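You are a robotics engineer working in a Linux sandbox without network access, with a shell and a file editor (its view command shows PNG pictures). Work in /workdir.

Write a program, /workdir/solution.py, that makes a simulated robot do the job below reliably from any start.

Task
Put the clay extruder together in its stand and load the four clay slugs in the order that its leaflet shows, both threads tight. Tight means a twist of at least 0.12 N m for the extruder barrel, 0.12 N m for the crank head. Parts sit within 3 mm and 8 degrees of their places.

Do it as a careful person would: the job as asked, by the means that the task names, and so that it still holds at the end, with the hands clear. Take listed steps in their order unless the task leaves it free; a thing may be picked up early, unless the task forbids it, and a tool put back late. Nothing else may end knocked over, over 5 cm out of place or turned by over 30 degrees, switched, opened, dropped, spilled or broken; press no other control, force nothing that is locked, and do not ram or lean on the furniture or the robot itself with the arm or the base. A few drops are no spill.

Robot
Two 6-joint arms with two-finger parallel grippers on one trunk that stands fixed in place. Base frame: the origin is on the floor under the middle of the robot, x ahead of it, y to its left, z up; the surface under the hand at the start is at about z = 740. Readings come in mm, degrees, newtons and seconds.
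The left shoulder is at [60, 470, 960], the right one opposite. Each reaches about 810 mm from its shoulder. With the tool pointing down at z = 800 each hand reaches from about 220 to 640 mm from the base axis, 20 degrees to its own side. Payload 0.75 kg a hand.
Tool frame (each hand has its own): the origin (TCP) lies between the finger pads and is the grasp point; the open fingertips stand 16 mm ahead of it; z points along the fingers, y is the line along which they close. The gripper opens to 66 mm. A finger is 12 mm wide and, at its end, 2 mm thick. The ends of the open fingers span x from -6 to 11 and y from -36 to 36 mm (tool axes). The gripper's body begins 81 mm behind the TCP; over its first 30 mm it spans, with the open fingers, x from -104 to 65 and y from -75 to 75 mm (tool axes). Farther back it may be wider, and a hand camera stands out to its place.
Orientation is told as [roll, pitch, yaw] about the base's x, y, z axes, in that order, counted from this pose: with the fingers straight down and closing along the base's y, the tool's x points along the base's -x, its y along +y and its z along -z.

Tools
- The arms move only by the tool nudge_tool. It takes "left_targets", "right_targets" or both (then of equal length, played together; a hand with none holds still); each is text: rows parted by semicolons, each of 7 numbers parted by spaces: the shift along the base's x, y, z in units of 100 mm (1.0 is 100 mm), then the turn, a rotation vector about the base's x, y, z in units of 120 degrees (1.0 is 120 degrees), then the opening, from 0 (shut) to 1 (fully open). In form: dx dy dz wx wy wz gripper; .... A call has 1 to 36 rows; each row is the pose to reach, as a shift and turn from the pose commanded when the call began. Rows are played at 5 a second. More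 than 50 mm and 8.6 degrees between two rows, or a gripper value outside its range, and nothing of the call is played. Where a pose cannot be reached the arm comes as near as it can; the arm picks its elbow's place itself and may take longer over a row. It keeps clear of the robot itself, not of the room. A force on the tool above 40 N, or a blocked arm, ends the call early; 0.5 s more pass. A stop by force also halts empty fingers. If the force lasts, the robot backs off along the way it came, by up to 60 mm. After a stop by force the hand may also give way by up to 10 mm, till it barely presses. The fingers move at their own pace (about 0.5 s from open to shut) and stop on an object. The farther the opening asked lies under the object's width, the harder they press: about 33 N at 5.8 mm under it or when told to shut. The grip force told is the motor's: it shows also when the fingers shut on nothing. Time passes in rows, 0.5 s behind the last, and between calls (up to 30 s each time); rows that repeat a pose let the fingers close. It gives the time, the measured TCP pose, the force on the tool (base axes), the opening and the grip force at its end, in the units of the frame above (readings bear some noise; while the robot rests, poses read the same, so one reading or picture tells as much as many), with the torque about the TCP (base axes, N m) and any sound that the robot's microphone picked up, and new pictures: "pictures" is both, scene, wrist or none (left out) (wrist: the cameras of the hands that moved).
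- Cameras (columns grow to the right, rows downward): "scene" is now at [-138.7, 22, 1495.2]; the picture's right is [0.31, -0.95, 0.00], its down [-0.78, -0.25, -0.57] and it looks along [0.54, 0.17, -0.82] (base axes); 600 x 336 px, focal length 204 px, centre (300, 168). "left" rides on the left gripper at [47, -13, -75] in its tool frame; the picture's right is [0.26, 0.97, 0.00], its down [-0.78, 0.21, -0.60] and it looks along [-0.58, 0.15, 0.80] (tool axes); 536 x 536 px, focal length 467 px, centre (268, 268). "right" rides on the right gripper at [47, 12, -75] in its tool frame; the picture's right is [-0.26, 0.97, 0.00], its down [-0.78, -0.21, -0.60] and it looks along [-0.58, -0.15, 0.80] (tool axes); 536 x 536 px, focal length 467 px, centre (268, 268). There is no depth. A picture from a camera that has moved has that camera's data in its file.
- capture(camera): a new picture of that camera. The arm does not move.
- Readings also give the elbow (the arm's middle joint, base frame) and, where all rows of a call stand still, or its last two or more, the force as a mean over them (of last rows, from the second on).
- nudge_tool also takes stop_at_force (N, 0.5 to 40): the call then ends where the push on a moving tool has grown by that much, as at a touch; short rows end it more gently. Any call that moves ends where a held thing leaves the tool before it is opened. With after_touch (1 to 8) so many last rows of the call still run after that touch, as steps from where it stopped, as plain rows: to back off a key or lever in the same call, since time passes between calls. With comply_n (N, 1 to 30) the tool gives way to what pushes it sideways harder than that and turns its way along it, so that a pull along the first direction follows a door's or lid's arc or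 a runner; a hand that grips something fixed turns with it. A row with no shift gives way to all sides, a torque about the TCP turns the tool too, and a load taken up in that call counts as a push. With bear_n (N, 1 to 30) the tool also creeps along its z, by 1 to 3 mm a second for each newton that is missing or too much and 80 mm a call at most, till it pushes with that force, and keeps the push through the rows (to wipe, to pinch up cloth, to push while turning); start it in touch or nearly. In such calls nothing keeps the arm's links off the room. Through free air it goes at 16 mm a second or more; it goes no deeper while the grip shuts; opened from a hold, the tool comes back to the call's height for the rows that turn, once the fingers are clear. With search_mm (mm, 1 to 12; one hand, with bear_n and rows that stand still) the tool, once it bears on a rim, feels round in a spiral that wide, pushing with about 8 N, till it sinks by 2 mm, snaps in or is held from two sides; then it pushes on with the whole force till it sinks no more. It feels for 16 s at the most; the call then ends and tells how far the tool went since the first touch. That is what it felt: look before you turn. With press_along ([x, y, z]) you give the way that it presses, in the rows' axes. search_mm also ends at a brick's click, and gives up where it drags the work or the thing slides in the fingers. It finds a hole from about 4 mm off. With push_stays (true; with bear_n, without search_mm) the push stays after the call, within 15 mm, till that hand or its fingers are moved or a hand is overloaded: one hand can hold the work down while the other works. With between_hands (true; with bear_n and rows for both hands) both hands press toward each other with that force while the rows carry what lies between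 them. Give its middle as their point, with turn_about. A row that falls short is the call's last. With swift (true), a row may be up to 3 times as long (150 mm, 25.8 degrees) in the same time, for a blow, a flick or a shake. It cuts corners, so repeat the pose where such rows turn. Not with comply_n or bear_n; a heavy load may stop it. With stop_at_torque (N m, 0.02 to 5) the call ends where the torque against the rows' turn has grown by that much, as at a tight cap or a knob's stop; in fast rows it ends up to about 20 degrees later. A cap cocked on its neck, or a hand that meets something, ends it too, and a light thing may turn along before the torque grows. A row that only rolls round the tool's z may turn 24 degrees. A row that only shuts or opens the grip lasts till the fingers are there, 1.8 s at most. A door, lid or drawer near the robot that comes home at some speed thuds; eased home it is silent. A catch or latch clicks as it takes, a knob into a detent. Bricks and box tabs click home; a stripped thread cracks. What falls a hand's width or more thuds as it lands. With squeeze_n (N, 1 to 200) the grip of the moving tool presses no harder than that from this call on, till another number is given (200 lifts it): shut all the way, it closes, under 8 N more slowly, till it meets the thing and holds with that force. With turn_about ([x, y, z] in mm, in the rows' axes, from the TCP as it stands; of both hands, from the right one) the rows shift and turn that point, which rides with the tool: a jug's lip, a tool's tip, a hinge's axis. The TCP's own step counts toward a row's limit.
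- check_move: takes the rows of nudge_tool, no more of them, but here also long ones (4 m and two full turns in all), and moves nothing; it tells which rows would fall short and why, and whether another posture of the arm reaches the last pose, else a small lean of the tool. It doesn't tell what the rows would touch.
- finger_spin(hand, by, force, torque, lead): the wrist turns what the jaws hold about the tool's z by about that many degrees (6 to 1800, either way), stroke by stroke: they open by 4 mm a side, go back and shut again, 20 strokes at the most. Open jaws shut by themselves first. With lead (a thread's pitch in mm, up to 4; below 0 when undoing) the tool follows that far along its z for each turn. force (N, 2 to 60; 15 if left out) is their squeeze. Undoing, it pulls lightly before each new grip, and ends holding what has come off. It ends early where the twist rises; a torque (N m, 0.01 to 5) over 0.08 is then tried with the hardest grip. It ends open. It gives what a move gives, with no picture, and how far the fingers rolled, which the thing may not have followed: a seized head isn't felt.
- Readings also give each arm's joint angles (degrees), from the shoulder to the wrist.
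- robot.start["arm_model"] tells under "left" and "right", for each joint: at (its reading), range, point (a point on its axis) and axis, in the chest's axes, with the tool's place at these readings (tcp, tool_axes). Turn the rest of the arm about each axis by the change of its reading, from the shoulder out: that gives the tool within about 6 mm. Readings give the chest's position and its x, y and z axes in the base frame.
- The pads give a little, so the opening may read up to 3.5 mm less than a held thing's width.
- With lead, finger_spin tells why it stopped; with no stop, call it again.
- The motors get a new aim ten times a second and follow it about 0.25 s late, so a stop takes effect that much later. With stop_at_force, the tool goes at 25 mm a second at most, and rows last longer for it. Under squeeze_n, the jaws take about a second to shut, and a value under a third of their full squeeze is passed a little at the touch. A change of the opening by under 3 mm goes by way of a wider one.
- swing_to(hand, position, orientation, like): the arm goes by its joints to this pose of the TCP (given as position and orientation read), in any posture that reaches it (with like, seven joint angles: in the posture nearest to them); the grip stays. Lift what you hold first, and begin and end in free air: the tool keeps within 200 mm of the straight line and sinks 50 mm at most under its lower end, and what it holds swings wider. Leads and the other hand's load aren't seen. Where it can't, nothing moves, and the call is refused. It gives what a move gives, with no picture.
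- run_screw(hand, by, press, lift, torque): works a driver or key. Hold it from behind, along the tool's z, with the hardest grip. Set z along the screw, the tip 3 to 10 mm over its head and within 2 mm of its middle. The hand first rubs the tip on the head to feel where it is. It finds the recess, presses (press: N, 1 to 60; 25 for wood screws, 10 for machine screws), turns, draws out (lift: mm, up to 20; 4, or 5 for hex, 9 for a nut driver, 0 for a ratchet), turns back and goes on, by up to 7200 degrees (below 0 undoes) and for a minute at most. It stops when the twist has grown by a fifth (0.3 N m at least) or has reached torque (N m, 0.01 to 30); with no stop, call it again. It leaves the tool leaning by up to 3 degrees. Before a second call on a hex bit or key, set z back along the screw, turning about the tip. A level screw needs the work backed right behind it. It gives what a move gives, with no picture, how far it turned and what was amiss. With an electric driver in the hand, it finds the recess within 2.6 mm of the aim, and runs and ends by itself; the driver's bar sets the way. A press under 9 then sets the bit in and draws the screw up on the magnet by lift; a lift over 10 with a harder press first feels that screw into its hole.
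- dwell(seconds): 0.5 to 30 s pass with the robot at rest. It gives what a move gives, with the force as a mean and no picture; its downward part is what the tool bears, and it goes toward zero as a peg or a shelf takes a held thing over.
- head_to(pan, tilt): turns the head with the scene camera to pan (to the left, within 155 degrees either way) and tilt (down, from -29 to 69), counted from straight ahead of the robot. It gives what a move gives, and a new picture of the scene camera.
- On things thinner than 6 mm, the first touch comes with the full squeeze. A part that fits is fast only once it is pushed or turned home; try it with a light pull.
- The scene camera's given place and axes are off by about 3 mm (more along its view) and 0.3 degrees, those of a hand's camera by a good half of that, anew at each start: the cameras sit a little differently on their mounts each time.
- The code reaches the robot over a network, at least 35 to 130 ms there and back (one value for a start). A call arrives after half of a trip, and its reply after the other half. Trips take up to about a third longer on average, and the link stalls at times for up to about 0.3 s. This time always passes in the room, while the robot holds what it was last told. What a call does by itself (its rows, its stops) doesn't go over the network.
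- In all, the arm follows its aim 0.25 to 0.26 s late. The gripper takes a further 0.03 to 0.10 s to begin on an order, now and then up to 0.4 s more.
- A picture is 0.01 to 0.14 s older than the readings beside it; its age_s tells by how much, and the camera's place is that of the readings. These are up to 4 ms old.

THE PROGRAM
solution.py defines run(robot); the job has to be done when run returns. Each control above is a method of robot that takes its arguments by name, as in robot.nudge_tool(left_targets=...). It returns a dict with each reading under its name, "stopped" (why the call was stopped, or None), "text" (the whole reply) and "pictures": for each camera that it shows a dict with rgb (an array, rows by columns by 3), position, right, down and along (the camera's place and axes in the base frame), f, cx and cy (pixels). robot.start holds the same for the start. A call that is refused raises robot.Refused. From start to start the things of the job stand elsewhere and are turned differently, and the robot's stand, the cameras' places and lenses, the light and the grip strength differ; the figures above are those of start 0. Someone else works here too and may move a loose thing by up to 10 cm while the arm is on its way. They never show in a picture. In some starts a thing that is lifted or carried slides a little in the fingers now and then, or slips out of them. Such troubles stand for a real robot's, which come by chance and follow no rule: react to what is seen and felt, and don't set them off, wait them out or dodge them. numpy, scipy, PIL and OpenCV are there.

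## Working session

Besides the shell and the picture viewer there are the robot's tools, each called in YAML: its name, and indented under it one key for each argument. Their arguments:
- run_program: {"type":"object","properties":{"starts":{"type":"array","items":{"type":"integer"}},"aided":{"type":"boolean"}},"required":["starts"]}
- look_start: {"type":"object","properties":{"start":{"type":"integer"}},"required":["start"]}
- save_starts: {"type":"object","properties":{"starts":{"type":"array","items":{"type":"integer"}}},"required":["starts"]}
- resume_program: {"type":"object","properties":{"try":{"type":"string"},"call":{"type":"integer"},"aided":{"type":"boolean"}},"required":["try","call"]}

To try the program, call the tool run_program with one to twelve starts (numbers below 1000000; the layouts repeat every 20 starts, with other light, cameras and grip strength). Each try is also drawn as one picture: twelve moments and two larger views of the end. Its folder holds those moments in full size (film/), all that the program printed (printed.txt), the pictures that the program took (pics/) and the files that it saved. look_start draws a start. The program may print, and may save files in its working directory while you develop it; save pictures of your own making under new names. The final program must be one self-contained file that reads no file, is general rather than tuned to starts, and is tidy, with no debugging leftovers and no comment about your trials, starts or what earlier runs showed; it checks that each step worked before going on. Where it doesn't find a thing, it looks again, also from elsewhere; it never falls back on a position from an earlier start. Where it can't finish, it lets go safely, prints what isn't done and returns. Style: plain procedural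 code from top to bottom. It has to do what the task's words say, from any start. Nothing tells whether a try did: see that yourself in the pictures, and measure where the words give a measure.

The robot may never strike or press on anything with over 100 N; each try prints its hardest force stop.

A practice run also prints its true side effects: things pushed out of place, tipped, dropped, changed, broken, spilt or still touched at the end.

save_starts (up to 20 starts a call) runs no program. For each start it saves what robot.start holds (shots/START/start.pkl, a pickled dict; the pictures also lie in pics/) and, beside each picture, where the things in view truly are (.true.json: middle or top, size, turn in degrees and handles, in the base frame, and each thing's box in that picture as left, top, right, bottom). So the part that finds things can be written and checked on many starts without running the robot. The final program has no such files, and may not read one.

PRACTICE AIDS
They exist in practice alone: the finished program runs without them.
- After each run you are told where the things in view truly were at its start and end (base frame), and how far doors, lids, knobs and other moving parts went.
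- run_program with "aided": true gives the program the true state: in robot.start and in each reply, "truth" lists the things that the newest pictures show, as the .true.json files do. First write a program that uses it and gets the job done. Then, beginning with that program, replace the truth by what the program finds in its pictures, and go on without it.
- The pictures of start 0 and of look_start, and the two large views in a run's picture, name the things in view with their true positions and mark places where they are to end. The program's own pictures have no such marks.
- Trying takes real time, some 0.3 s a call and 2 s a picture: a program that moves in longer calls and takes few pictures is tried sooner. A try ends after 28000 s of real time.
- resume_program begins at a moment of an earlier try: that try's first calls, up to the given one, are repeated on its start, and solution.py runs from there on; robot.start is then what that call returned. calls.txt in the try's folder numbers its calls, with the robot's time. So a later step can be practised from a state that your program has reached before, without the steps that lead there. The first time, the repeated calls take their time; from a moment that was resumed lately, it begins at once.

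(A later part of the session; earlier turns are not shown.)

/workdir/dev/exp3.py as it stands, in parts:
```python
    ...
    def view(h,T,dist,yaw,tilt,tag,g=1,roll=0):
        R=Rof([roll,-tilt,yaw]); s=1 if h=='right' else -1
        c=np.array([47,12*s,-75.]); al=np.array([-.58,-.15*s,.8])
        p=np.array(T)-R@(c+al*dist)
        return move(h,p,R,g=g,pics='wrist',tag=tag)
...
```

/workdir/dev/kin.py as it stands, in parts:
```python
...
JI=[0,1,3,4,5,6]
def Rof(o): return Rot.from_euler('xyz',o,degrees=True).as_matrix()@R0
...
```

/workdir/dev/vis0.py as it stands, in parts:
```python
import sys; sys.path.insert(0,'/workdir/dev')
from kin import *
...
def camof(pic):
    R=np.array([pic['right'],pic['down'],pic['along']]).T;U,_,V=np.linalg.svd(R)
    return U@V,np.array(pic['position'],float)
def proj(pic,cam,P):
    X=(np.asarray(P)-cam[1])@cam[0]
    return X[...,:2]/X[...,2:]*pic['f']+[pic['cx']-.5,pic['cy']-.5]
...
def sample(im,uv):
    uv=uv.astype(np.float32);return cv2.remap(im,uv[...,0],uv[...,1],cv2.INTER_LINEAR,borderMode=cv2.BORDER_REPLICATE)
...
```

View /workdir/view/tmp.png

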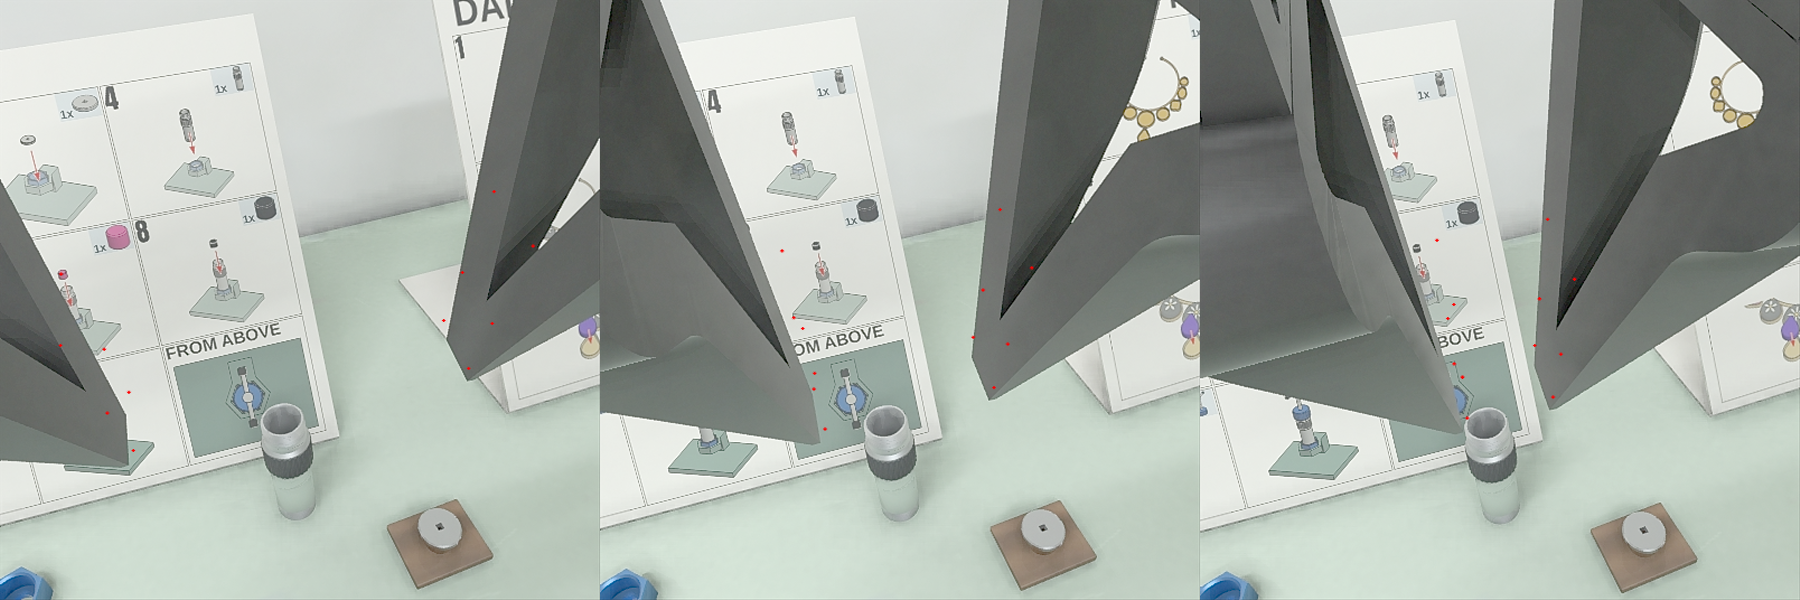

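```bash
cd /workdir; cat > dev/fing.py <<'E'
from vis0 import *
def toolcam(st,h):
    pic=st['pictures'][h];Rc,pc=camof(pic);R=Rof(st[h+'_orientation']);p=np.array(st[h+'_position'])
    return R.T@Rc,R.T@(pc-p)
def line(im,a,b,L=10):
    a=np.array(a,float);b=np.array(b,float)
    for L in (L,4,2):
        t=(b-a)/np.linalg.norm(b-a);n=np.array([t[1],-t[0]]);uv=a+(b-a)*np.linspace(.1,.9,25)[:,None]
        s=np.arange(-L-3,L+3.01,.25);pr=sample(im,uv[:,None]+s[None,:,None]*n)
        g=(pr[:,8:]-pr[:,:-8])/(np.minimum(pr[:,8:],pr[:,:-8])+20)**.3;k=g.argmax(1);d=s[4:-4][k]
        x=np.linspace(.1,.9,25);c=least_squares(lambda c:c[0]+c[1]*x-d,[np.median(d),0],loss='cauchy',f_scale=.5).x
        a,b=a+c[0]*n,b+(c[0]+c[1])*n
    return np.cross(np.r_[a,1],np.r_[b,1])
def corners(pic,h,polys):
    im=pic['rgb'][::-1,::-1].astype(np.float32).mean(2)
    if h=='left': im=im[:,::-1]
    im=np.ascontiguousarray(im);out=[]
    for P in polys:
        L=[line(im,P[k],P[k+1]) for k in range(3)]
        for k in range(2):
            c=np.cross(L[k],L[k+1]);out.append(c[:2]/c[2])
        out+= [np.degrees(np.arctan2(-l[0],l[1]))%180*np.ones(1) for l in (L[0],L[2])]
    return np.concatenate(out)
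POLY=[[(50,240),(112,371),(114,415),(10,410)],[(520,260),(419,340),(400,305),(425,170)]]
if __name__=='__main__':
    for h in('left','right'):
        A=[];C=[]
        for s in range(20):
            st=pickle.load(open(f'shots/{s}/start.pkl','rb'));A.append(corners(st['pictures'][h],h,POLY));C.append(toolcam(st,h)[1])
        A=np.array(A);C=np.array(C)
        print(h);print(np.c_[A,C][:8].round(1));print(np.median(A,0),A.std(0))
E
python3 dev/fing.py
```

```text
left
[[118.7 349.5 115.7 407.8  62.9   4.6 418.4 335.2 400.  298.7 151.6 101.2  46.3 -13.2 -74.8]
 [108.6 369.6 111.4 418.4  61.3   2.9 419.8 343.3 398.9 301.5 140.1 101.   45.7 -12.4 -75.1]
 [114.4 367.6 117.5 413.8  61.6   1.9 422.4 336.2 403.2 299.3 142.7 101.3  48.5 -12.3 -74.8]
 [114.6 374.2 117.8 424.4  61.6   1.9 432.1 342.6 411.4 304.  144.8 102.2  47.  -13.3 -75.1]
 [117.8 363.3 120.8 409.2  62.1   4.7 417.  333.4 398.  296.7 151.1 100.8  46.3 -12.6 -74.9]
 [115.3 367.9 118.3 415.2  61.7   3.2 424.3 338.4 403.8 298.9 141.2 101.4  46.1 -11.8 -74.9]
 [106.9 373.5 109.4 422.6  61.3   2.4 419.7 343.  400.6 304.9 143.7 101.4  47.9 -11.4 -75.1]
 [122.7 361.  125.3 405.5  63.1   5.4 418.9 332.2 400.2 295.  151.4 101.4  46.6 -11.7 -74.8]]
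[114.49 367.06 116.84 415.31  61.91   3.33 421.6  336.54 402.4  299.01 143.54 101.35] [5.94 7.32 5.55 5.77 0.68 1.12 5.44 4.14 5.13 3.66 4.23 0.45]
right
[[112.4 370.1 115.  418.   61.8   3.6 417.  340.3 398.4 303.5 142.5 101.1  47.   13.  -76. ]
 [117.1 361.9 120.4 409.   62.5   4.7 422.8 332.9 403.1 295.6 151.6 101.4  47.8  13.  -76.2]
 [112.4 369.6 114.9 417.4  61.4   3.2 419.7 338.5 400.8 301.  142.4 101.1  46.6  11.9 -76.3]
 [106.5 371.4 109.  419.8  60.8   2.5 417.  344.9 395.9 302.5 139.8 100.8  46.5  12.8 -76.2]
 [113.8 367.1 116.5 414.   61.8   3.6 416.4 336.9 398.  300.7 142.4 100.9  47.4  12.9 -76.1]
 [118.9 366.3 122.1 414.1  62.3   3.5 425.9 335.1 406.3 297.8 143.5 101.9  48.   12.6 -76. ]
 [117.2 360.  119.5 405.8  62.3   4.9 413.  334.3 398.5 306.  151.  101.3  47.2  11.7 -76. ]
 [111.6 372.  114.9 420.6  61.3   2.3 422.2 340.9 403.1 303.5 143.5 101.4  47.8  12.3 -76.1]]
[114.18 366.69 117.88 415.21  61.87   3.53 421.07 336.8  401.35 299.7  143.39 101.25] [23.19 49.39  4.6   4.81  0.51  0.83  4.29  3.95  3.82  3.9   3.86  0.34]
```

```bash
cd /workdir; mkdir -p dev/src; cat > dev/src/20_fit.py <<'E'


# ---------------------------------------------------------------- fitting shapes to pictures

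def project(view, points):
    """Pixel coordinates of base-frame points."""
    local = (np.asarray(points, float) - view["p"]) @ view["R"]
    return local[..., :2] / np.maximum(local[..., 2:], 1.0) * view["f"] + view["c"]


def at_height(view, pixels, z):
    """The base-frame points at height z that lie behind these pixels."""
    flat = (np.asarray(pixels, float) - view["c"]) / view["f"]
    rays = np.concatenate([flat, np.ones_like(flat[..., :1])], -1) @ view["R"].T
    return view["p"] + rays * (z - view["p"][2]) / np.minimum(rays[..., 2:], -1e-3)


def sample(image, pixels):
    pixels = np.asarray(pixels, np.float32)
    return cv2.remap(image, pixels[..., 0], pixels[..., 1], cv2.INTER_LINEAR, borderMode=cv2.BORDER_REPLICATE)


def visible(view, pixels):
    """Which pixels lie inside the picture and are not covered by the hand or its load."""
    rows, columns = view["covered"].shape
    u, v = np.round(pixels).astype(int).T
    inside = (u > 3) & (v > 3) & (u < columns - 4) & (v < rows - 4)
    return inside & (view["covered"][np.clip(v, 0, rows - 1), np.clip(u, 0, columns - 1)] == 0)


def outlines(view, shape, R, p):
    """The lines of a shape that may show as edges: each solid's silhouette, then the creases."""
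    lines = []
    for points in shape["solids"]:
        order = cv2.convexHull(project(view, points @ R.T + p).astype(np.float32), returnPoints=False)[:, 0]
        lines.append(points[np.append(order, order[0])])
    return lines + shape["creases"]


def edge_points(view, shape, R, p, spacing=4.0):
    """Visible points along a shape's edges: in its own frame, in pixels, their normals, and their lines."""
    points, normals, owners = [], [], []
    for owner, line in enumerate(outlines(view, shape, R, p)):
        steps = np.diff(project(view, line @ R.T + p), axis=0)
        lengths = np.linalg.norm(steps, axis=1) + 1e-9
        ends = np.cumsum(lengths)
        along = np.arange(spacing / 2, min(ends[-1], 4000.0), spacing)
        k = np.searchsorted(ends, along)
        points.append(line[k + 1] - (line[k + 1] - line[k]) * ((ends[k] - along) / lengths[k])[:, None])
        normals.append(steps[k][:, ::-1] * [1, -1] / lengths[k, None])
        owners.append(np.full(len(k), owner))
    points, normals, owners = np.vstack(points), np.vstack(normals), np.concatenate(owners)
    pixels = project(view, points @ R.T + p)
    keep = visible(view, pixels)
    points, pixels, normals, owners = points[keep], pixels[keep], normals[keep], owners[keep]
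    to_eye = R.T @ (view["p"] - p) - points
    keep = np.ones(len(points), bool)
    for planes in shape["planes"]:
        facing = to_eye @ planes[:, :3].T
        cross = -(points @ planes[:, :3].T + planes[:, 3] + 0.15) / np.where(np.abs(facing) < 1e-9, 1e-9, facing)
        keep &= np.where(facing < 0, cross, 0).max(1).clip(0) >= np.where(facing >= 0, cross, 1).min(1)
    return points[keep], pixels[keep], normals[keep], owners[keep]


def edge_profiles(view, pixels, normals, reach):
    """Offsets along each normal, and how clear an edge lies at each of them (0 to 1)."""
    offsets = np.arange(-reach - 1.5, reach + 1.6, 0.5)
    line = pixels[:, None] + offsets[None, :, None] * normals[:, None]
    sideways = normals[:, None, ::-1] * [1, -1]
    colour = sum(sample(view["smooth"], line + k * sideways) for k in (-1.5, 0.0, 1.5)) / 3
    change = np.linalg.norm(colour[:, 4:] - colour[:, :-4], axis=2)
    before, middle, after = change[:, :-2], change[:, 1:-1], change[:, 2:]
    peak = (middle >= before) & (middle > after)
    shift = 0.25 * (before - after) / np.minimum(before - 2 * middle + after, -1e-6)
    contrast = middle / (colour[:, 3:-3].mean(2) + 25)
    return offsets[3:-3] + np.where(peak, shift, 0), peak * contrast ** 2 / (contrast ** 2 + 0.12 ** 2)


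def best_shift(view, pixels, normals, reach):
    """The shift in pixels that lays the most edge points on edges."""
    offsets, clear = edge_profiles(view, pixels, normals, int(reach * 1.5))
    clear = cv2.GaussianBlur(clear.astype(np.float32), (11, 1), 2.5)
    grid = np.arange(-reach, reach + 0.1, 1.5)
    shifts = np.stack(np.meshgrid(grid, grid), -1).reshape(-1, 2)
    index = np.round(shifts @ normals.T * 2 + (clear.shape[1] - 1) / 2).astype(int)
    score = clear[np.arange(len(pixels)), index.clip(0, clear.shape[1] - 1)].sum(1)
    return shifts[np.argmax(score * (1 - 0.1 * (shifts ** 2).sum(1) / reach ** 2))]


def fit_shape(view, shape, R, p, spread, search=0):
    """Move a shape from the pose R, p until its edges lie on those of the picture.

    spread: how far the pose may be off (mm along, then degrees about, the base axes).
    search: how many pixels off it may be at first.
    Gives the pose, the share of edge points that met an edge, their number, and the covariance.
    """
    R_given, p_given = R, np.array(p, float)
    p = p_given.copy()
    prior = np.diag(1.0 / np.maximum(spread, 1e-3) ** 2)
    result = dict(R=R, p=p, share=0.0, count=0, cov=np.linalg.inv(prior))
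    for reach, widths in ((search, ()), (8, (4, 3, 2)), (5, (2, 1.5, 1)), (3, (1, 0.8, 0.7))):
        points, pixels, normals, _ = edge_points(view, shape, R, p)
        if len(points) < 12:
            return result
        if not widths:
            if reach:
                depth = (p - view["p"]) @ view["R"][:, 2]
                p = p + view["R"][:, :2] @ best_shift(view, pixels, normals, reach) * depth / view["f"]
            continue
        offsets, clear = edge_profiles(view, pixels, normals, reach)
        for width in np.repeat(widths, 2):
            arms = points @ R.T
            local = (arms + p - view["p"]) @ view["R"]
            flat = local[:, :2] / local[:, 2:]
            moved = ((flat * view["f"] + view["c"] - pixels) * normals).sum(1)
            slope = np.c_[normals, -(flat * normals).sum(1)] * view["f"] / local[:, 2:] @ view["R"].T
            jacobian = np.c_[slope, np.radians(np.cross(arms, slope))]
            gaps = offsets - moved[:, None]
            match = clear * np.exp(-0.5 * (gaps / width) ** 2)
            total = match.sum(1) + 1e-9
            weight = total / (total + 0.25) / (4 * width ** 2)
            information = jacobian.T * weight @ jacobian + prior
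            drift = np.r_[p - p_given, turn_of(R @ R_given.T)]
            step = np.linalg.solve(information, jacobian.T @ (weight * (match * gaps).sum(1) / total) - prior @ drift)
            R, p = turn(step[3:]) @ R, p + step[:3]
    met = (clear * (np.abs(gaps) < 1.3)).max(1)
    return dict(R=R, p=p, share=float(np.minimum(2 * met, 1).mean()), count=len(points), cov=np.linalg.inv(information))


def cover(view, shape, R, p, margin=5):
    """Mark the part of the picture that a shape hides."""
    for points in shape["solids"]:
        hull = cv2.convexHull(project(view, points @ R.T + p).clip(-9000, 9000).astype(np.int32))
        cv2.fillConvexPoly(view["covered"], hull, 1)
        cv2.polylines(view["covered"], [hull], True, 1, 2 * margin)
E
cat > dev/src/00_head.py <<'E'
import cv2
import numpy as np
from scipy.spatial import ConvexHull
from scipy.spatial.transform import Rotation


def turn(vector):
    """The rotation matrix of a rotation vector in degrees."""
    return cv2.Rodrigues(np.radians(np.asarray(vector, float)))[0]


def turn_of(matrix):
    """The rotation vector, in degrees, of a rotation matrix."""
    return Rotation.from_matrix(matrix).as_rotvec(degrees=True)


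def loop(radius, z, sides=36):
    """A closed level polygon round the z axis; with six sides, its flats face along x."""
    angles = (np.arange(sides + 1) + 0.5) * 2 * np.pi / sides
    radius = radius / np.cos(np.pi / sides) if sides == 6 else radius
    return np.c_[radius * np.cos(angles), radius * np.sin(angles), np.full(sides + 1, float(z))]


def lathe(profile, sides=36):
    """The corners of a convex solid with this profile of (radius, height) pairs."""
    return np.vstack([loop(radius, z, sides)[:-1] for radius, z in profile])


def box(low, high, bevel=0.0):
    """The corners of a box with bevelled edges."""
    signs = np.array([[x, y, z] for x in (-1, 1) for y in (-1, 1) for z in (-1, 1)])
    middle, half = (np.array(high) + low) / 2, (np.array(high) - low) / 2
    return np.vstack([middle + signs * (half - bevel + bevel * axis) for axis in np.eye(3)])


def make_shape(solids, creases=()):
    planes = [np.unique(ConvexHull(points).equations.round(4), axis=0) for points in solids]
    return dict(solids=list(solids), creases=list(creases), planes=planes)
E
cat > dev/shapefit.py <<'E'
import sys,pickle; sys.path.insert(0,'/workdir/dev')
import kin
from kin import Rof,JI
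exec(open('/workdir/dev/src/00_head.py').read());exec(open('/workdir/dev/src/20_fit.py').read())
np.set_printoptions(precision=2,suppress=True,linewidth=200)
def mkview(pic):
    R=np.array([pic['right'],pic['down'],pic['along']]).T;U,_,V=np.linalg.svd(R)
    return dict(R=U@V,p=np.array(pic['position'],float),f=pic['f'],c=np.array([pic['cx'],pic['cy']])-.5,rgb=pic['rgb'],
      smooth=cv2.GaussianBlur(pic['rgb'].astype(np.float32),(0,0),.6),covered=np.zeros(pic['rgb'].shape[:2],np.uint8))
def draw(v,shape,R,p,hf=None,size=500,gamma=1):
    P,uv,n,o=edge_points(v,shape,R,p);im=np.ascontiguousarray(v['rgb'][::-1,::-1,::-1]);uv=535-uv
    if gamma!=1: im=(255*(im/255.)**gamma).astype(np.uint8)
    if not len(uv): return cv2.resize(im,(size,size))
    cx,cy=(uv.min(0)+uv.max(0))/2;hf=hf or np.ptp(uv,axis=0).max()/2+12
    s=size/(2*hf);M=np.array([[s,0,-(cx-hf)*s],[0,s,-(cy-hf)*s]]);o=cv2.warpAffine(im,M,(size,size),flags=cv2.INTER_CUBIC)
    for u in uv: cv2.circle(o,tuple(int(v) for v in M@np.r_[u,1]*8),8,(0,0,255),-1,cv2.LINE_AA,3)
    return o
def tile(T,cols,out='/workdir/view/tmp.png'):
    T=list(T)
    while len(T)%cols:T.append(T[0]*0)
    cv2.imwrite(out,np.vstack([np.hstack(T[k:k+cols]) for k in range(0,len(T),cols)]))
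def dist(v,shape,R,p,U,own):
    out=np.zeros(len(U))
    for k,line in enumerate(outlines(v,shape,R,p)):
        i=own==k
        if not i.any(): continue
        L=project(v,line@R.T+p);a=L[:-1];d=np.diff(L,axis=0);l2=(d*d).sum(1)+1e-12
        w=U[i][:,None]-a;t=((w*d).sum(2)/l2).clip(0,1);e=np.linalg.norm(w-t[...,None]*d,axis=2);j=e.argmin(1);r=np.arange(len(j))
        out[i]=(w[r,j,0]*d[j,1]-w[r,j,1]*d[j,0])/np.sqrt(l2[j])
    return out
def shapefit(obs,build,g,free,widths=(3,2,1.5,1,1,1),verbose=True):
    """obs: dict(v,R,p,spread,[arg]); R,p updated"""
    g=dict(g)
    for o in obs: o.setdefault('R0',o['R']);o.setdefault('p0',o['p'])
    for wd in widths:
        H=np.eye(len(free))*.05;b=np.zeros(len(free));keep=[];res=[]
        cache={}
        def B(k,arg):
            if (k,arg) not in cache:
                gg=dict(g)
                if k: gg[k]+=.02
                cache[k,arg]=build(gg) if arg is None else build(gg,arg)
            return cache[k,arg]
        for o in obs:
            v,R,p=o['v'],o['R'],o['p'];sh=B(None,o.get('arg'))
            P,uv,n,own=edge_points(v,sh,R,p,3.)
            off,cl=edge_profiles(v,uv,n,int(2*wd+1));m=cl*np.exp(-.5*(off/wd)**2);k=m.argmax(1);r=np.arange(len(k));w=m[r,k]/(m[r,k]+.25)
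            U=uv+off[r,k][:,None]*n;d0=dist(v,sh,R,p,U,own);res.append(d0[w>.3])
            Js=np.array([(dist(v,B(k,o.get('arg')),R,p,U,own)-d0)/.02 for k in free]).T
            Jp=np.array([(dist(v,sh,turn(e[3:])@R,p+e[:3],U,own)-d0)/.02 for e in np.eye(6)*.02]).T
            w=w*(np.abs(Js).max(1)<40)*(np.abs(Jp).max(1)<60)/4
            pr=np.diag(1/np.maximum(o['spread'],1e-3)**2);dr=np.r_[p-o['p0'],turn_of(R@o['R0'].T)]
            A=Jp.T*w@Jp+pr;C=Jp.T*w@Js;bp=-Jp.T@(w*d0)-pr@dr;Ai=np.linalg.inv(A)
            H+=Js.T*w@Js-C.T@Ai@C;b+=-Js.T@(w*d0)-C.T@Ai@bp;keep.append((Ai,C,bp))
        s=np.linalg.solve(H,b)
        for k,x in zip(free,s): g[k]+=x
        for o,(Ai,C,bp) in zip(obs,keep):
            x=Ai@(bp-C@s);o['R']=turn(x[3:])@o['R'];o['p']=o['p']+x[:3]
    if verbose: print({k:'%.2f~%.2f'%(g[k],e) for k,e in zip(free,np.sqrt(np.diag(np.linalg.inv(H))))},'rms',np.concatenate(res).std().round(2))
    return g
def toolview(r,h):
    v=mkview(r['pictures'][h]);R=Rof(r[h+'_orientation']);p=np.array(r[h+'_position'])
    v['R'],v['p']=R.T@v['R'],R.T@(v['p']-p);return v
E
cat > dev/fingerfit.py <<'E'
from shapefit import *
def build(g,op):
    f=np.array([[g['x0'],g['y0'],g['z']],[g['x1'],g['y0'],g['z']],[g['x0'],g['y0']+g['t'],g['z']],[g['x1'],g['y0']+g['t'],g['z']],
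       [g['x2'],g['y2'],-24],[g['x3'],g['y2'],-24],[g['x2'],g['y3'],-24],[g['x3'],g['y3'],-24]])+[0,op/2,0]
    return make_shape([f,f*[1,-1,1]])
g=dict(x0=-6,x1=6,y0=0,t=.5,z=16,x2=-17,x3=17,y2=0,y3=18)
obs=[]
def add(r,h):
    v=toolview(r,h);v['covered'][330:]=1
    obs.append(dict(v=v,R=np.eye(3),p=np.zeros(3),spread=np.array([1.7,1.7,1.7,.17,.17,.17]),arg=r[h+'_opening'],h=h))
for s in range(20):
    st=pickle.load(open(f'shots/{s}/start.pkl','rb'))
    for h in('left','right'): add(st,h)
for run,idx in(('006_start0',(88,89,90)),('005_start11',(42,43,44,65,66,67))):
    st,log=pickle.load(open(f'runs/{run}/log.pkl','rb'))
    for i in idx:add(log[i]['r'],log[i]['h'])
for o in obs:
    o['R0'],o['p0']=o['R'],o['p'];f=fit_shape(o['v'],build(g,o['arg']),o['R'],o['p'],o['spread'],20);o['R'],o['p']=f['R'],f['p']
for k in range(3):
    g=shapefit(obs,build,g,list(g),(8,6,4,3) if k==0 else (3,2,1))
    for o in obs: f=fit_shape(o['v'],build(g,o['arg']),o['R0'],o['p0'],o['spread'],20);o['R'],o['p']=f['R'],f['p'];o['s']=f['share']
A=np.array([np.r_[o['p'],turn_of(o['R']),o['s']] for o in obs]);print(A[:40:2].mean(0),A[1:40:2].mean(0),A[:40].std(0));print(A[[1,40,41,42,23,43,44,45,22,46,47,48]])
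tile([draw(o['v'],build(g,o['arg']),o['R'],o['p'],268,gamma=.5) for o in (obs[0],obs[41],obs[42])],3)
E
time python3 dev/fingerfit.py
```

```text
{'x0': '0.96~0.26', 'x1': '10.37~0.25', 'y0': '-1.98~0.05', 't': '1.69~0.10', 'z': '12.98~0.16', 'x2': '-8.44~0.26', 'x3': '18.51~0.25', 'y2': '-0.13~0.05', 'y3': '13.72~0.12'} rms 1.23
{'x0': '1.73~0.27', 'x1': '10.95~0.26', 'y0': '-2.49~0.06', 't': '1.65~0.10', 'z': '10.23~0.19', 'x2': '-9.76~0.27', 'x3': '18.00~0.25', 'y2': '0.52~0.06', 'y3': '13.35~0.16'} rms 0.34
{'x0': '1.57~0.26', 'x1': '10.81~0.25', 'y0': '-2.36~0.05', 't': '1.66~0.10', 'z': '10.19~0.16', 'x2': '-10.41~0.27', 'x3': '17.85~0.25', 'y2': '0.87~0.06', 'y3': '13.48~0.15'} rms 0.27
[ 0.03 -0.96  0.17 -0.02  0.    0.13  0.97] [-0.04  0.83 -0.89  0.03 -0.02 -0.08  0.97] [1.38 1.49 1.29 0.07 0.04 0.15 0.04]
[[-0.07  2.06  0.43 -0.08  0.09 -0.    0.96]
 [ 0.77  2.38 -1.89 -0.02  0.09 -0.02  0.97]
 [ 0.73  1.8  -1.23  0.29 -0.07 -0.56  0.56]
 [-0.22  0.29  0.61 -0.09 -0.02  0.03  0.53]
 [-0.61  1.87 -2.3   0.08  0.02  0.01  1.  ]
 [ 0.42  1.68 -4.4   0.1   0.05 -0.02  1.  ]
 [-0.28  2.53 -2.05 -0.15 -0.05  0.46  0.58]
 [-1.16 -0.59 -0.93 -0.    0.04 -0.    0.46]
 [ 0.3  -1.77  1.04 -0.01  0.07  0.2   0.95]
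 [ 0.79 -2.09 -1.18 -0.06  0.1   0.19  0.96]
 [ 1.14 -2.69 -0.83  0.05  0.   -0.35  0.56]
 [ 0.23  0.4   1.32  0.03  0.04 -0.    0.41]]
real	0m19.504s
user	0m18.313s
sys	0m0.869s
```

```bash
cd /workdir; cat > dev/t.py <<'E'
from fing import *
polys={87:POLY,89:[[(140,240),(189,355),(195,395),(90,380)],[(430,275),(349,357),(333,319),(345,190)]],
 90:[[(200,290),(230,360),(241,388),(140,360)],[(390,280),(313,365),(299,326),(305,200)]],
 88:[[(95,240),(151,363),(155,406),(50,395)],[(470,265),(383,349),(366,311),(385,180)]]}
for run,h,off in(('006_start0','right',0),('005_start11','right',-46),('005_start11','left',-23)):
    st,log=pickle.load(open(f'runs/{run}/log.pkl','rb'));D=[]
    for i in (87,88,89,90):
        r=log[i+off]['r'];c=corners(r['pictures'][h],h,polys[i]);D.append((r[h+'_opening'],c[[0,1,2,3,6,7,8,9]].reshape(4,2),r))
    for k,sg in enumerate((-1,-1,1,1)):
        def f(X):
            o=[]
            for g,c,r in D[:3 if k<1 else 4]:
                s=1 if h=='right' else -1
                uv=535-proj(r['pictures'][h],toolcam(r,h),np.array([X[0],-s*sg*(X[1]+g/2),X[2]]))
                if h=='left':uv[0]=535-uv[0]
                o.append(uv-c[k])
            return np.concatenate(o)
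        s=least_squares(f,[0,0,16],loss='soft_l1');print(run,h,'ABCD'[k],s.x,np.abs(s.fun).max().round(1))
E
python3 dev/t.py
```

```text
006_start0 right A [-2.19  1.23 17.48] 0.2
006_start0 right B [ 8.62  1.34 17.66] 8.1
006_start0 right C [ 8.49 -1.76 15.84] 1.4
006_start0 right D [-1.3  -1.76 15.81] 1.2
005_start11 right A [-2.43  0.5  14.88] 1.1
005_start11 right B [ 7.92  0.67 15.11] 1.2
005_start11 right C [ 7.14  0.13 16.08] 7.7
005_start11 right D [-2.37 -0.58 14.42] 0.4
005_start11 left A [-1.77  0.73 17.95] 1.3
005_start11 left B [ 8.99  0.81 17.85] 1.9
005_start11 left C [ 7.65 -0.12 19.2 ] 1.8
005_start11 left D [-2.33 -0.23 18.82] 1.5
```

```bash
cd /workdir; python3 - <<'E'
s=open('dev/fingerfit.py').read()
s=s.replace("g=dict(x0=-6,x1=6,y0=0,t=.5,z=16,x2=-17,x3=17,y2=0,y3=18)","g=dict(x0=-2.2,x1=8.3,y0=0,t=.3,z=16,x2=-13,x3=17,y2=0,y3=15)")
s=s.replace("(88,89,90)","(87,88)").replace("(42,43,44,65,66,67)","(41,42,64,65)").replace("g=shapefit(obs,build,g,list(g),","g=shapefit(obs,build,g,[k for k in g if k not in ('z','y2')],")
s=s.replace("print(A[[1,40,41,42,23,43,44,45,22,46,47,48]])","print(A[40:]);print(A[:40,6].min())")
open('dev/fingerfit.py','w').write(s)
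E
python3 dev/fingerfit.py
```

```text
{'x0': '-0.12~0.25', 'x1': '9.72~0.25', 'y0': '-1.38~0.02', 't': '1.18~0.12', 'x2': '-8.51~0.25', 'x3': '19.37~0.28', 'y3': '11.68~0.39'} rms 0.65
{'x0': '-0.16~0.26', 'x1': '9.67~0.25', 'y0': '-1.57~0.03', 't': '1.21~0.13', 'x2': '-8.71~0.25', 'x3': '19.16~0.27', 'y3': '12.08~0.38'} rms 0.5
{'x0': '-0.06~0.26', 'x1': '9.72~0.25', 'y0': '-1.64~0.03', 't': '1.26~0.12', 'x2': '-8.75~0.25', 'x3': '19.16~0.28', 'y3': '12.24~0.39'} rms 0.48
[-0.02 -1.01 -2.52 -0.23  0.    0.07  0.91] [-0.23  1.01 -3.15  0.21 -0.04  0.05  0.88] [1.23 1.57 1.42 0.25 0.07 0.18 0.1 ]
[[ 0.35  1.78 -3.65  0.14  0.08  0.01  0.98]
 [ 0.87  2.25 -5.03  0.28  0.07 -0.06  0.93]
 [-1.49  1.82 -2.77  0.12 -0.01  0.25  0.84]
 [-1.07  1.97 -3.02  0.02 -0.1   0.24  0.65]
 [ 0.44 -1.44 -2.61 -0.22  0.13  0.26  0.94]
 [ 0.93 -2.03 -4.44 -0.48  0.08  0.16  0.93]]
0.6941985487937927
```

```bash
cd /workdir; sed -i "s/not in ('z','y2')/not in ('z','y0')/; s/y2=0,y3=15/y2=3,y3=15/" dev/fingerfit.py; python3 dev/fingerfit.py
```

```text
{'x0': '-1.94~0.25', 'x1': '8.10~0.25', 't': '1.62~0.11', 'x2': '-14.53~0.29', 'x3': '16.62~0.29', 'y2': '3.20~0.07', 'y3': '17.28~0.47'} rms 0.32
{'x0': '-1.94~0.25', 'x1': '8.05~0.25', 't': '1.75~0.11', 'x2': '-15.75~0.35', 'x3': '15.96~0.31', 'y2': '3.70~0.10', 'y3': '19.43~0.66'} rms 0.2
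{'x0': '-2.00~0.25', 'x1': '8.00~0.25', 't': '1.75~0.11', 'x2': '-15.84~0.35', 'x3': '15.90~0.31', 'y2': '3.71~0.10', 'y3': '19.45~0.65'} rms 0.19
[ 0.11 -0.07  0.78 -0.03  0.    0.12  0.97] [ 0.01 -0.05 -0.17  0.04 -0.02 -0.06  0.99] [1.42 1.28 1.28 0.07 0.04 0.13 0.04]
[[ 0.08  1.06  0.93 -0.05  0.05  0.05  1.  ]
 [-0.16  1.27  1.25 -0.03  0.08  0.01  1.  ]
 [-0.74  0.52 -1.37  0.06  0.05 -0.    1.  ]
 [-0.52  0.59 -1.5   0.08  0.05  0.01  1.  ]
 [ 0.24 -0.65  1.91  0.01  0.07  0.22  0.99]
 [-0.08 -0.91  1.97 -0.04  0.09  0.15  0.99]]
0.7970733642578125
```

View /workdir/view/tmp.png

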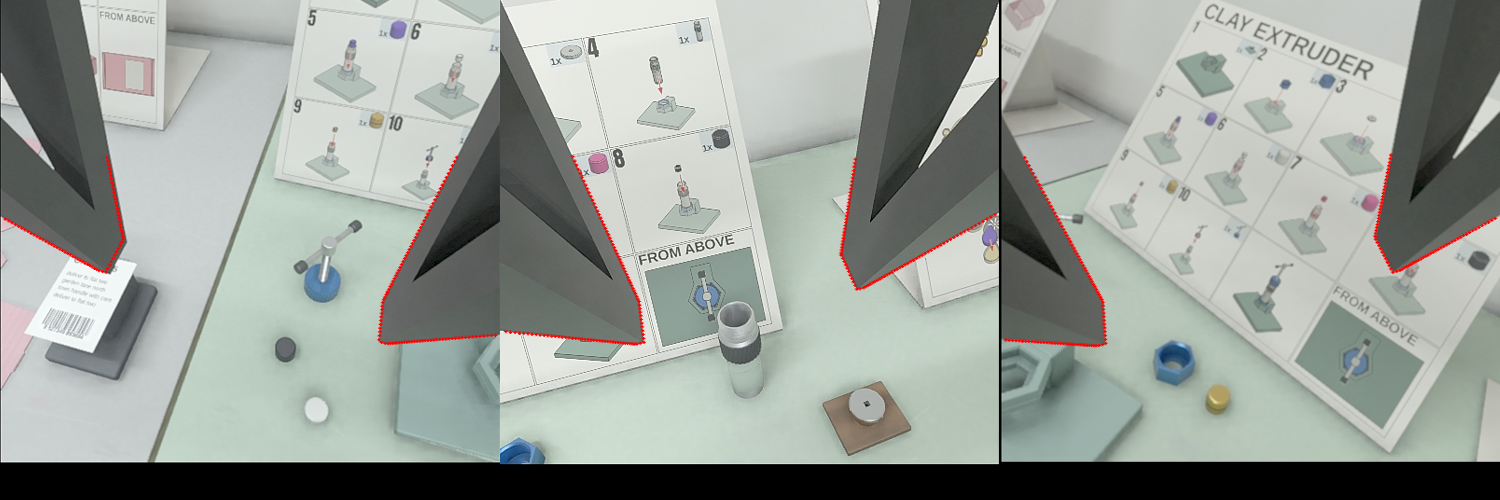

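```bash
cd /workdir; cat > dev/standfit2.py <<'E'
from shapefit import *
def fingers(op):
    f=np.array([[x,y,16] for x in(-2,8) for y in (0,1.75)]+[[x,y,-24] for x in(-15.9,15.9) for y in (3.7,19.5)]+[[x,y,-60] for x in(-28.4,23) for y in (7,35.5)])+[0,op/2,0]
    return make_shape([f,f*[1,-1,1]])
def handview(r,h):
    v=toolview(r,h);v['covered'][330:]=1;sh=fingers(r[h+'_opening'])
    f=fit_shape(v,sh,np.eye(3),np.zeros(3),np.array([1.7,1.7,1.7,.17,.17,.17]),20)
    v['covered'][:]=0;cover(v,sh,f['R'],f['p'])
    Rc,pc=f['R'].T@v['R'],f['R'].T@(v['p']-f['p'])
    R=Rof(r[h+'_orientation']);p=np.array(r[h+'_position'])
    v['R'],v['p']=R@Rc,R@pc+p;v['tool']=(R,p);v['q']=np.array(r[h+'_joint angles'])[JI]
    return v
def build(g):
    b=g['b']
    ring=lathe([(g['ao']-b,g['zb']),(g['ao'],g['zb']+b),(g['ao'],g['zt']-b),(g['ao']-b,g['zt'])],6)
    return make_shape([box([-g['pd'],-g['pw'],0],[g['pd'],g['pw'],g['pt']],g['pb']),ring,box([g['p0'],-g['py'],g['pt']-1],[g['px'],g['py'],g['pz']],g['qb'])],
       [loop(g['ac'],g['zt'],6),loop(g['ai'],g['zt']-.1,6)*1,loop(g['ao'],g['zm'],6),loop(g['ao']-b/2,g['zt']-b/2+.1,6)])
G=dict(b=.6,ao=23,zb=36,zt=50.5,pd=55,pw=75,pt=13,pb=1,p0=22,py=14,px=46,pz=50.5,qb=1,ac=17.8,ai=16.3,zm=42)
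def load():
    obs=[]
    old={(o['run'],o['i']):o for o in pickle.load(open('dev/standposes.pkl','rb'))}
    for run,O in (('006_start0',[425,-15,740]),('005_start11',[375,-65,740])):
        st,log=pickle.load(open(f'runs/{run}/log.pkl','rb'))
        for i,l in enumerate(log):
            if (run,i) in old and (l['tag']=='stand' or i in(16,30,48,70)) and (run,i)!=('005_start11',7):
                o=old[run,i];Rx=turn(o['x'][3:]).T;c=o['cam'][1]
                obs.append(dict(v=handview(l['r'],'right'),R=Rx,p=Rx@(np.array(O)-c-o['x'][:3])+c-[0,0,2.5],spread=np.array([20,20,20,5,5,5.]),run=run,i=i,O=np.array(O,float),st=st))
    return obs
if __name__=='__main__':
    obs=load();g=G
    for k in range(3):
        g=shapefit(obs,build,g,[k for k in g if k not in('pw','pd','p0')],(4,3,2,2,1.5,1) if k==0 else (2,1.5,1,1))
    tile([draw(o['v'],build(g),o['R'],o['p'],None,600) for o in (obs[2],obs[7],obs[13])]+[draw(o['v'],dict(build(g),solids=build(g)['solids'][1:]),o['R'],o['p'],None,600) for o in (obs[2],obs[7],obs[13])],3)
E
time python3 dev/standfit2.py
```

```text
{'b': '-0.28~0.04', 'ao': '23.04~0.02', 'zb': '35.91~0.10', 'zt': '50.31~0.10', 'pt': '13.44~0.17', 'pb': '1.13~0.12', 'py': '13.93~0.05', 'px': '46.60~0.10', 'pz': '50.73~0.13', 'qb': '1.65~0.13', 'ac': '16.61~0.02', 'ai': '16.46~0.02', 'zm': '40.96~0.11'} rms 0.76
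{'b': '-0.20~0.03', 'ao': '22.97~0.03', 'zb': '36.11~0.11', 'zt': '50.46~0.11', 'pt': '13.64~0.18', 'pb': '1.38~0.11', 'py': '13.92~0.05', 'px': '46.51~0.10', 'pz': '50.80~0.14', 'qb': '1.65~0.13', 'ac': '16.51~0.02', 'ai': '16.43~4.47', 'zm': '41.11~0.11'} rms 0.67
{'b': '-0.22~0.03', 'ao': '22.96~0.03', 'zb': '36.10~0.10', 'zt': '50.42~0.10', 'pt': '13.60~0.17', 'pb': '1.34~0.12', 'py': '13.92~0.05', 'px': '46.52~0.10', 'pz': '50.80~0.13', 'qb': '1.65~0.13', 'ac': '16.48~0.02', 'ai': '16.43~4.47', 'zm': '41.10~0.10'} rms 0.66
real	0m21.991s
user	0m21.959s
sys	0m0.253s
```

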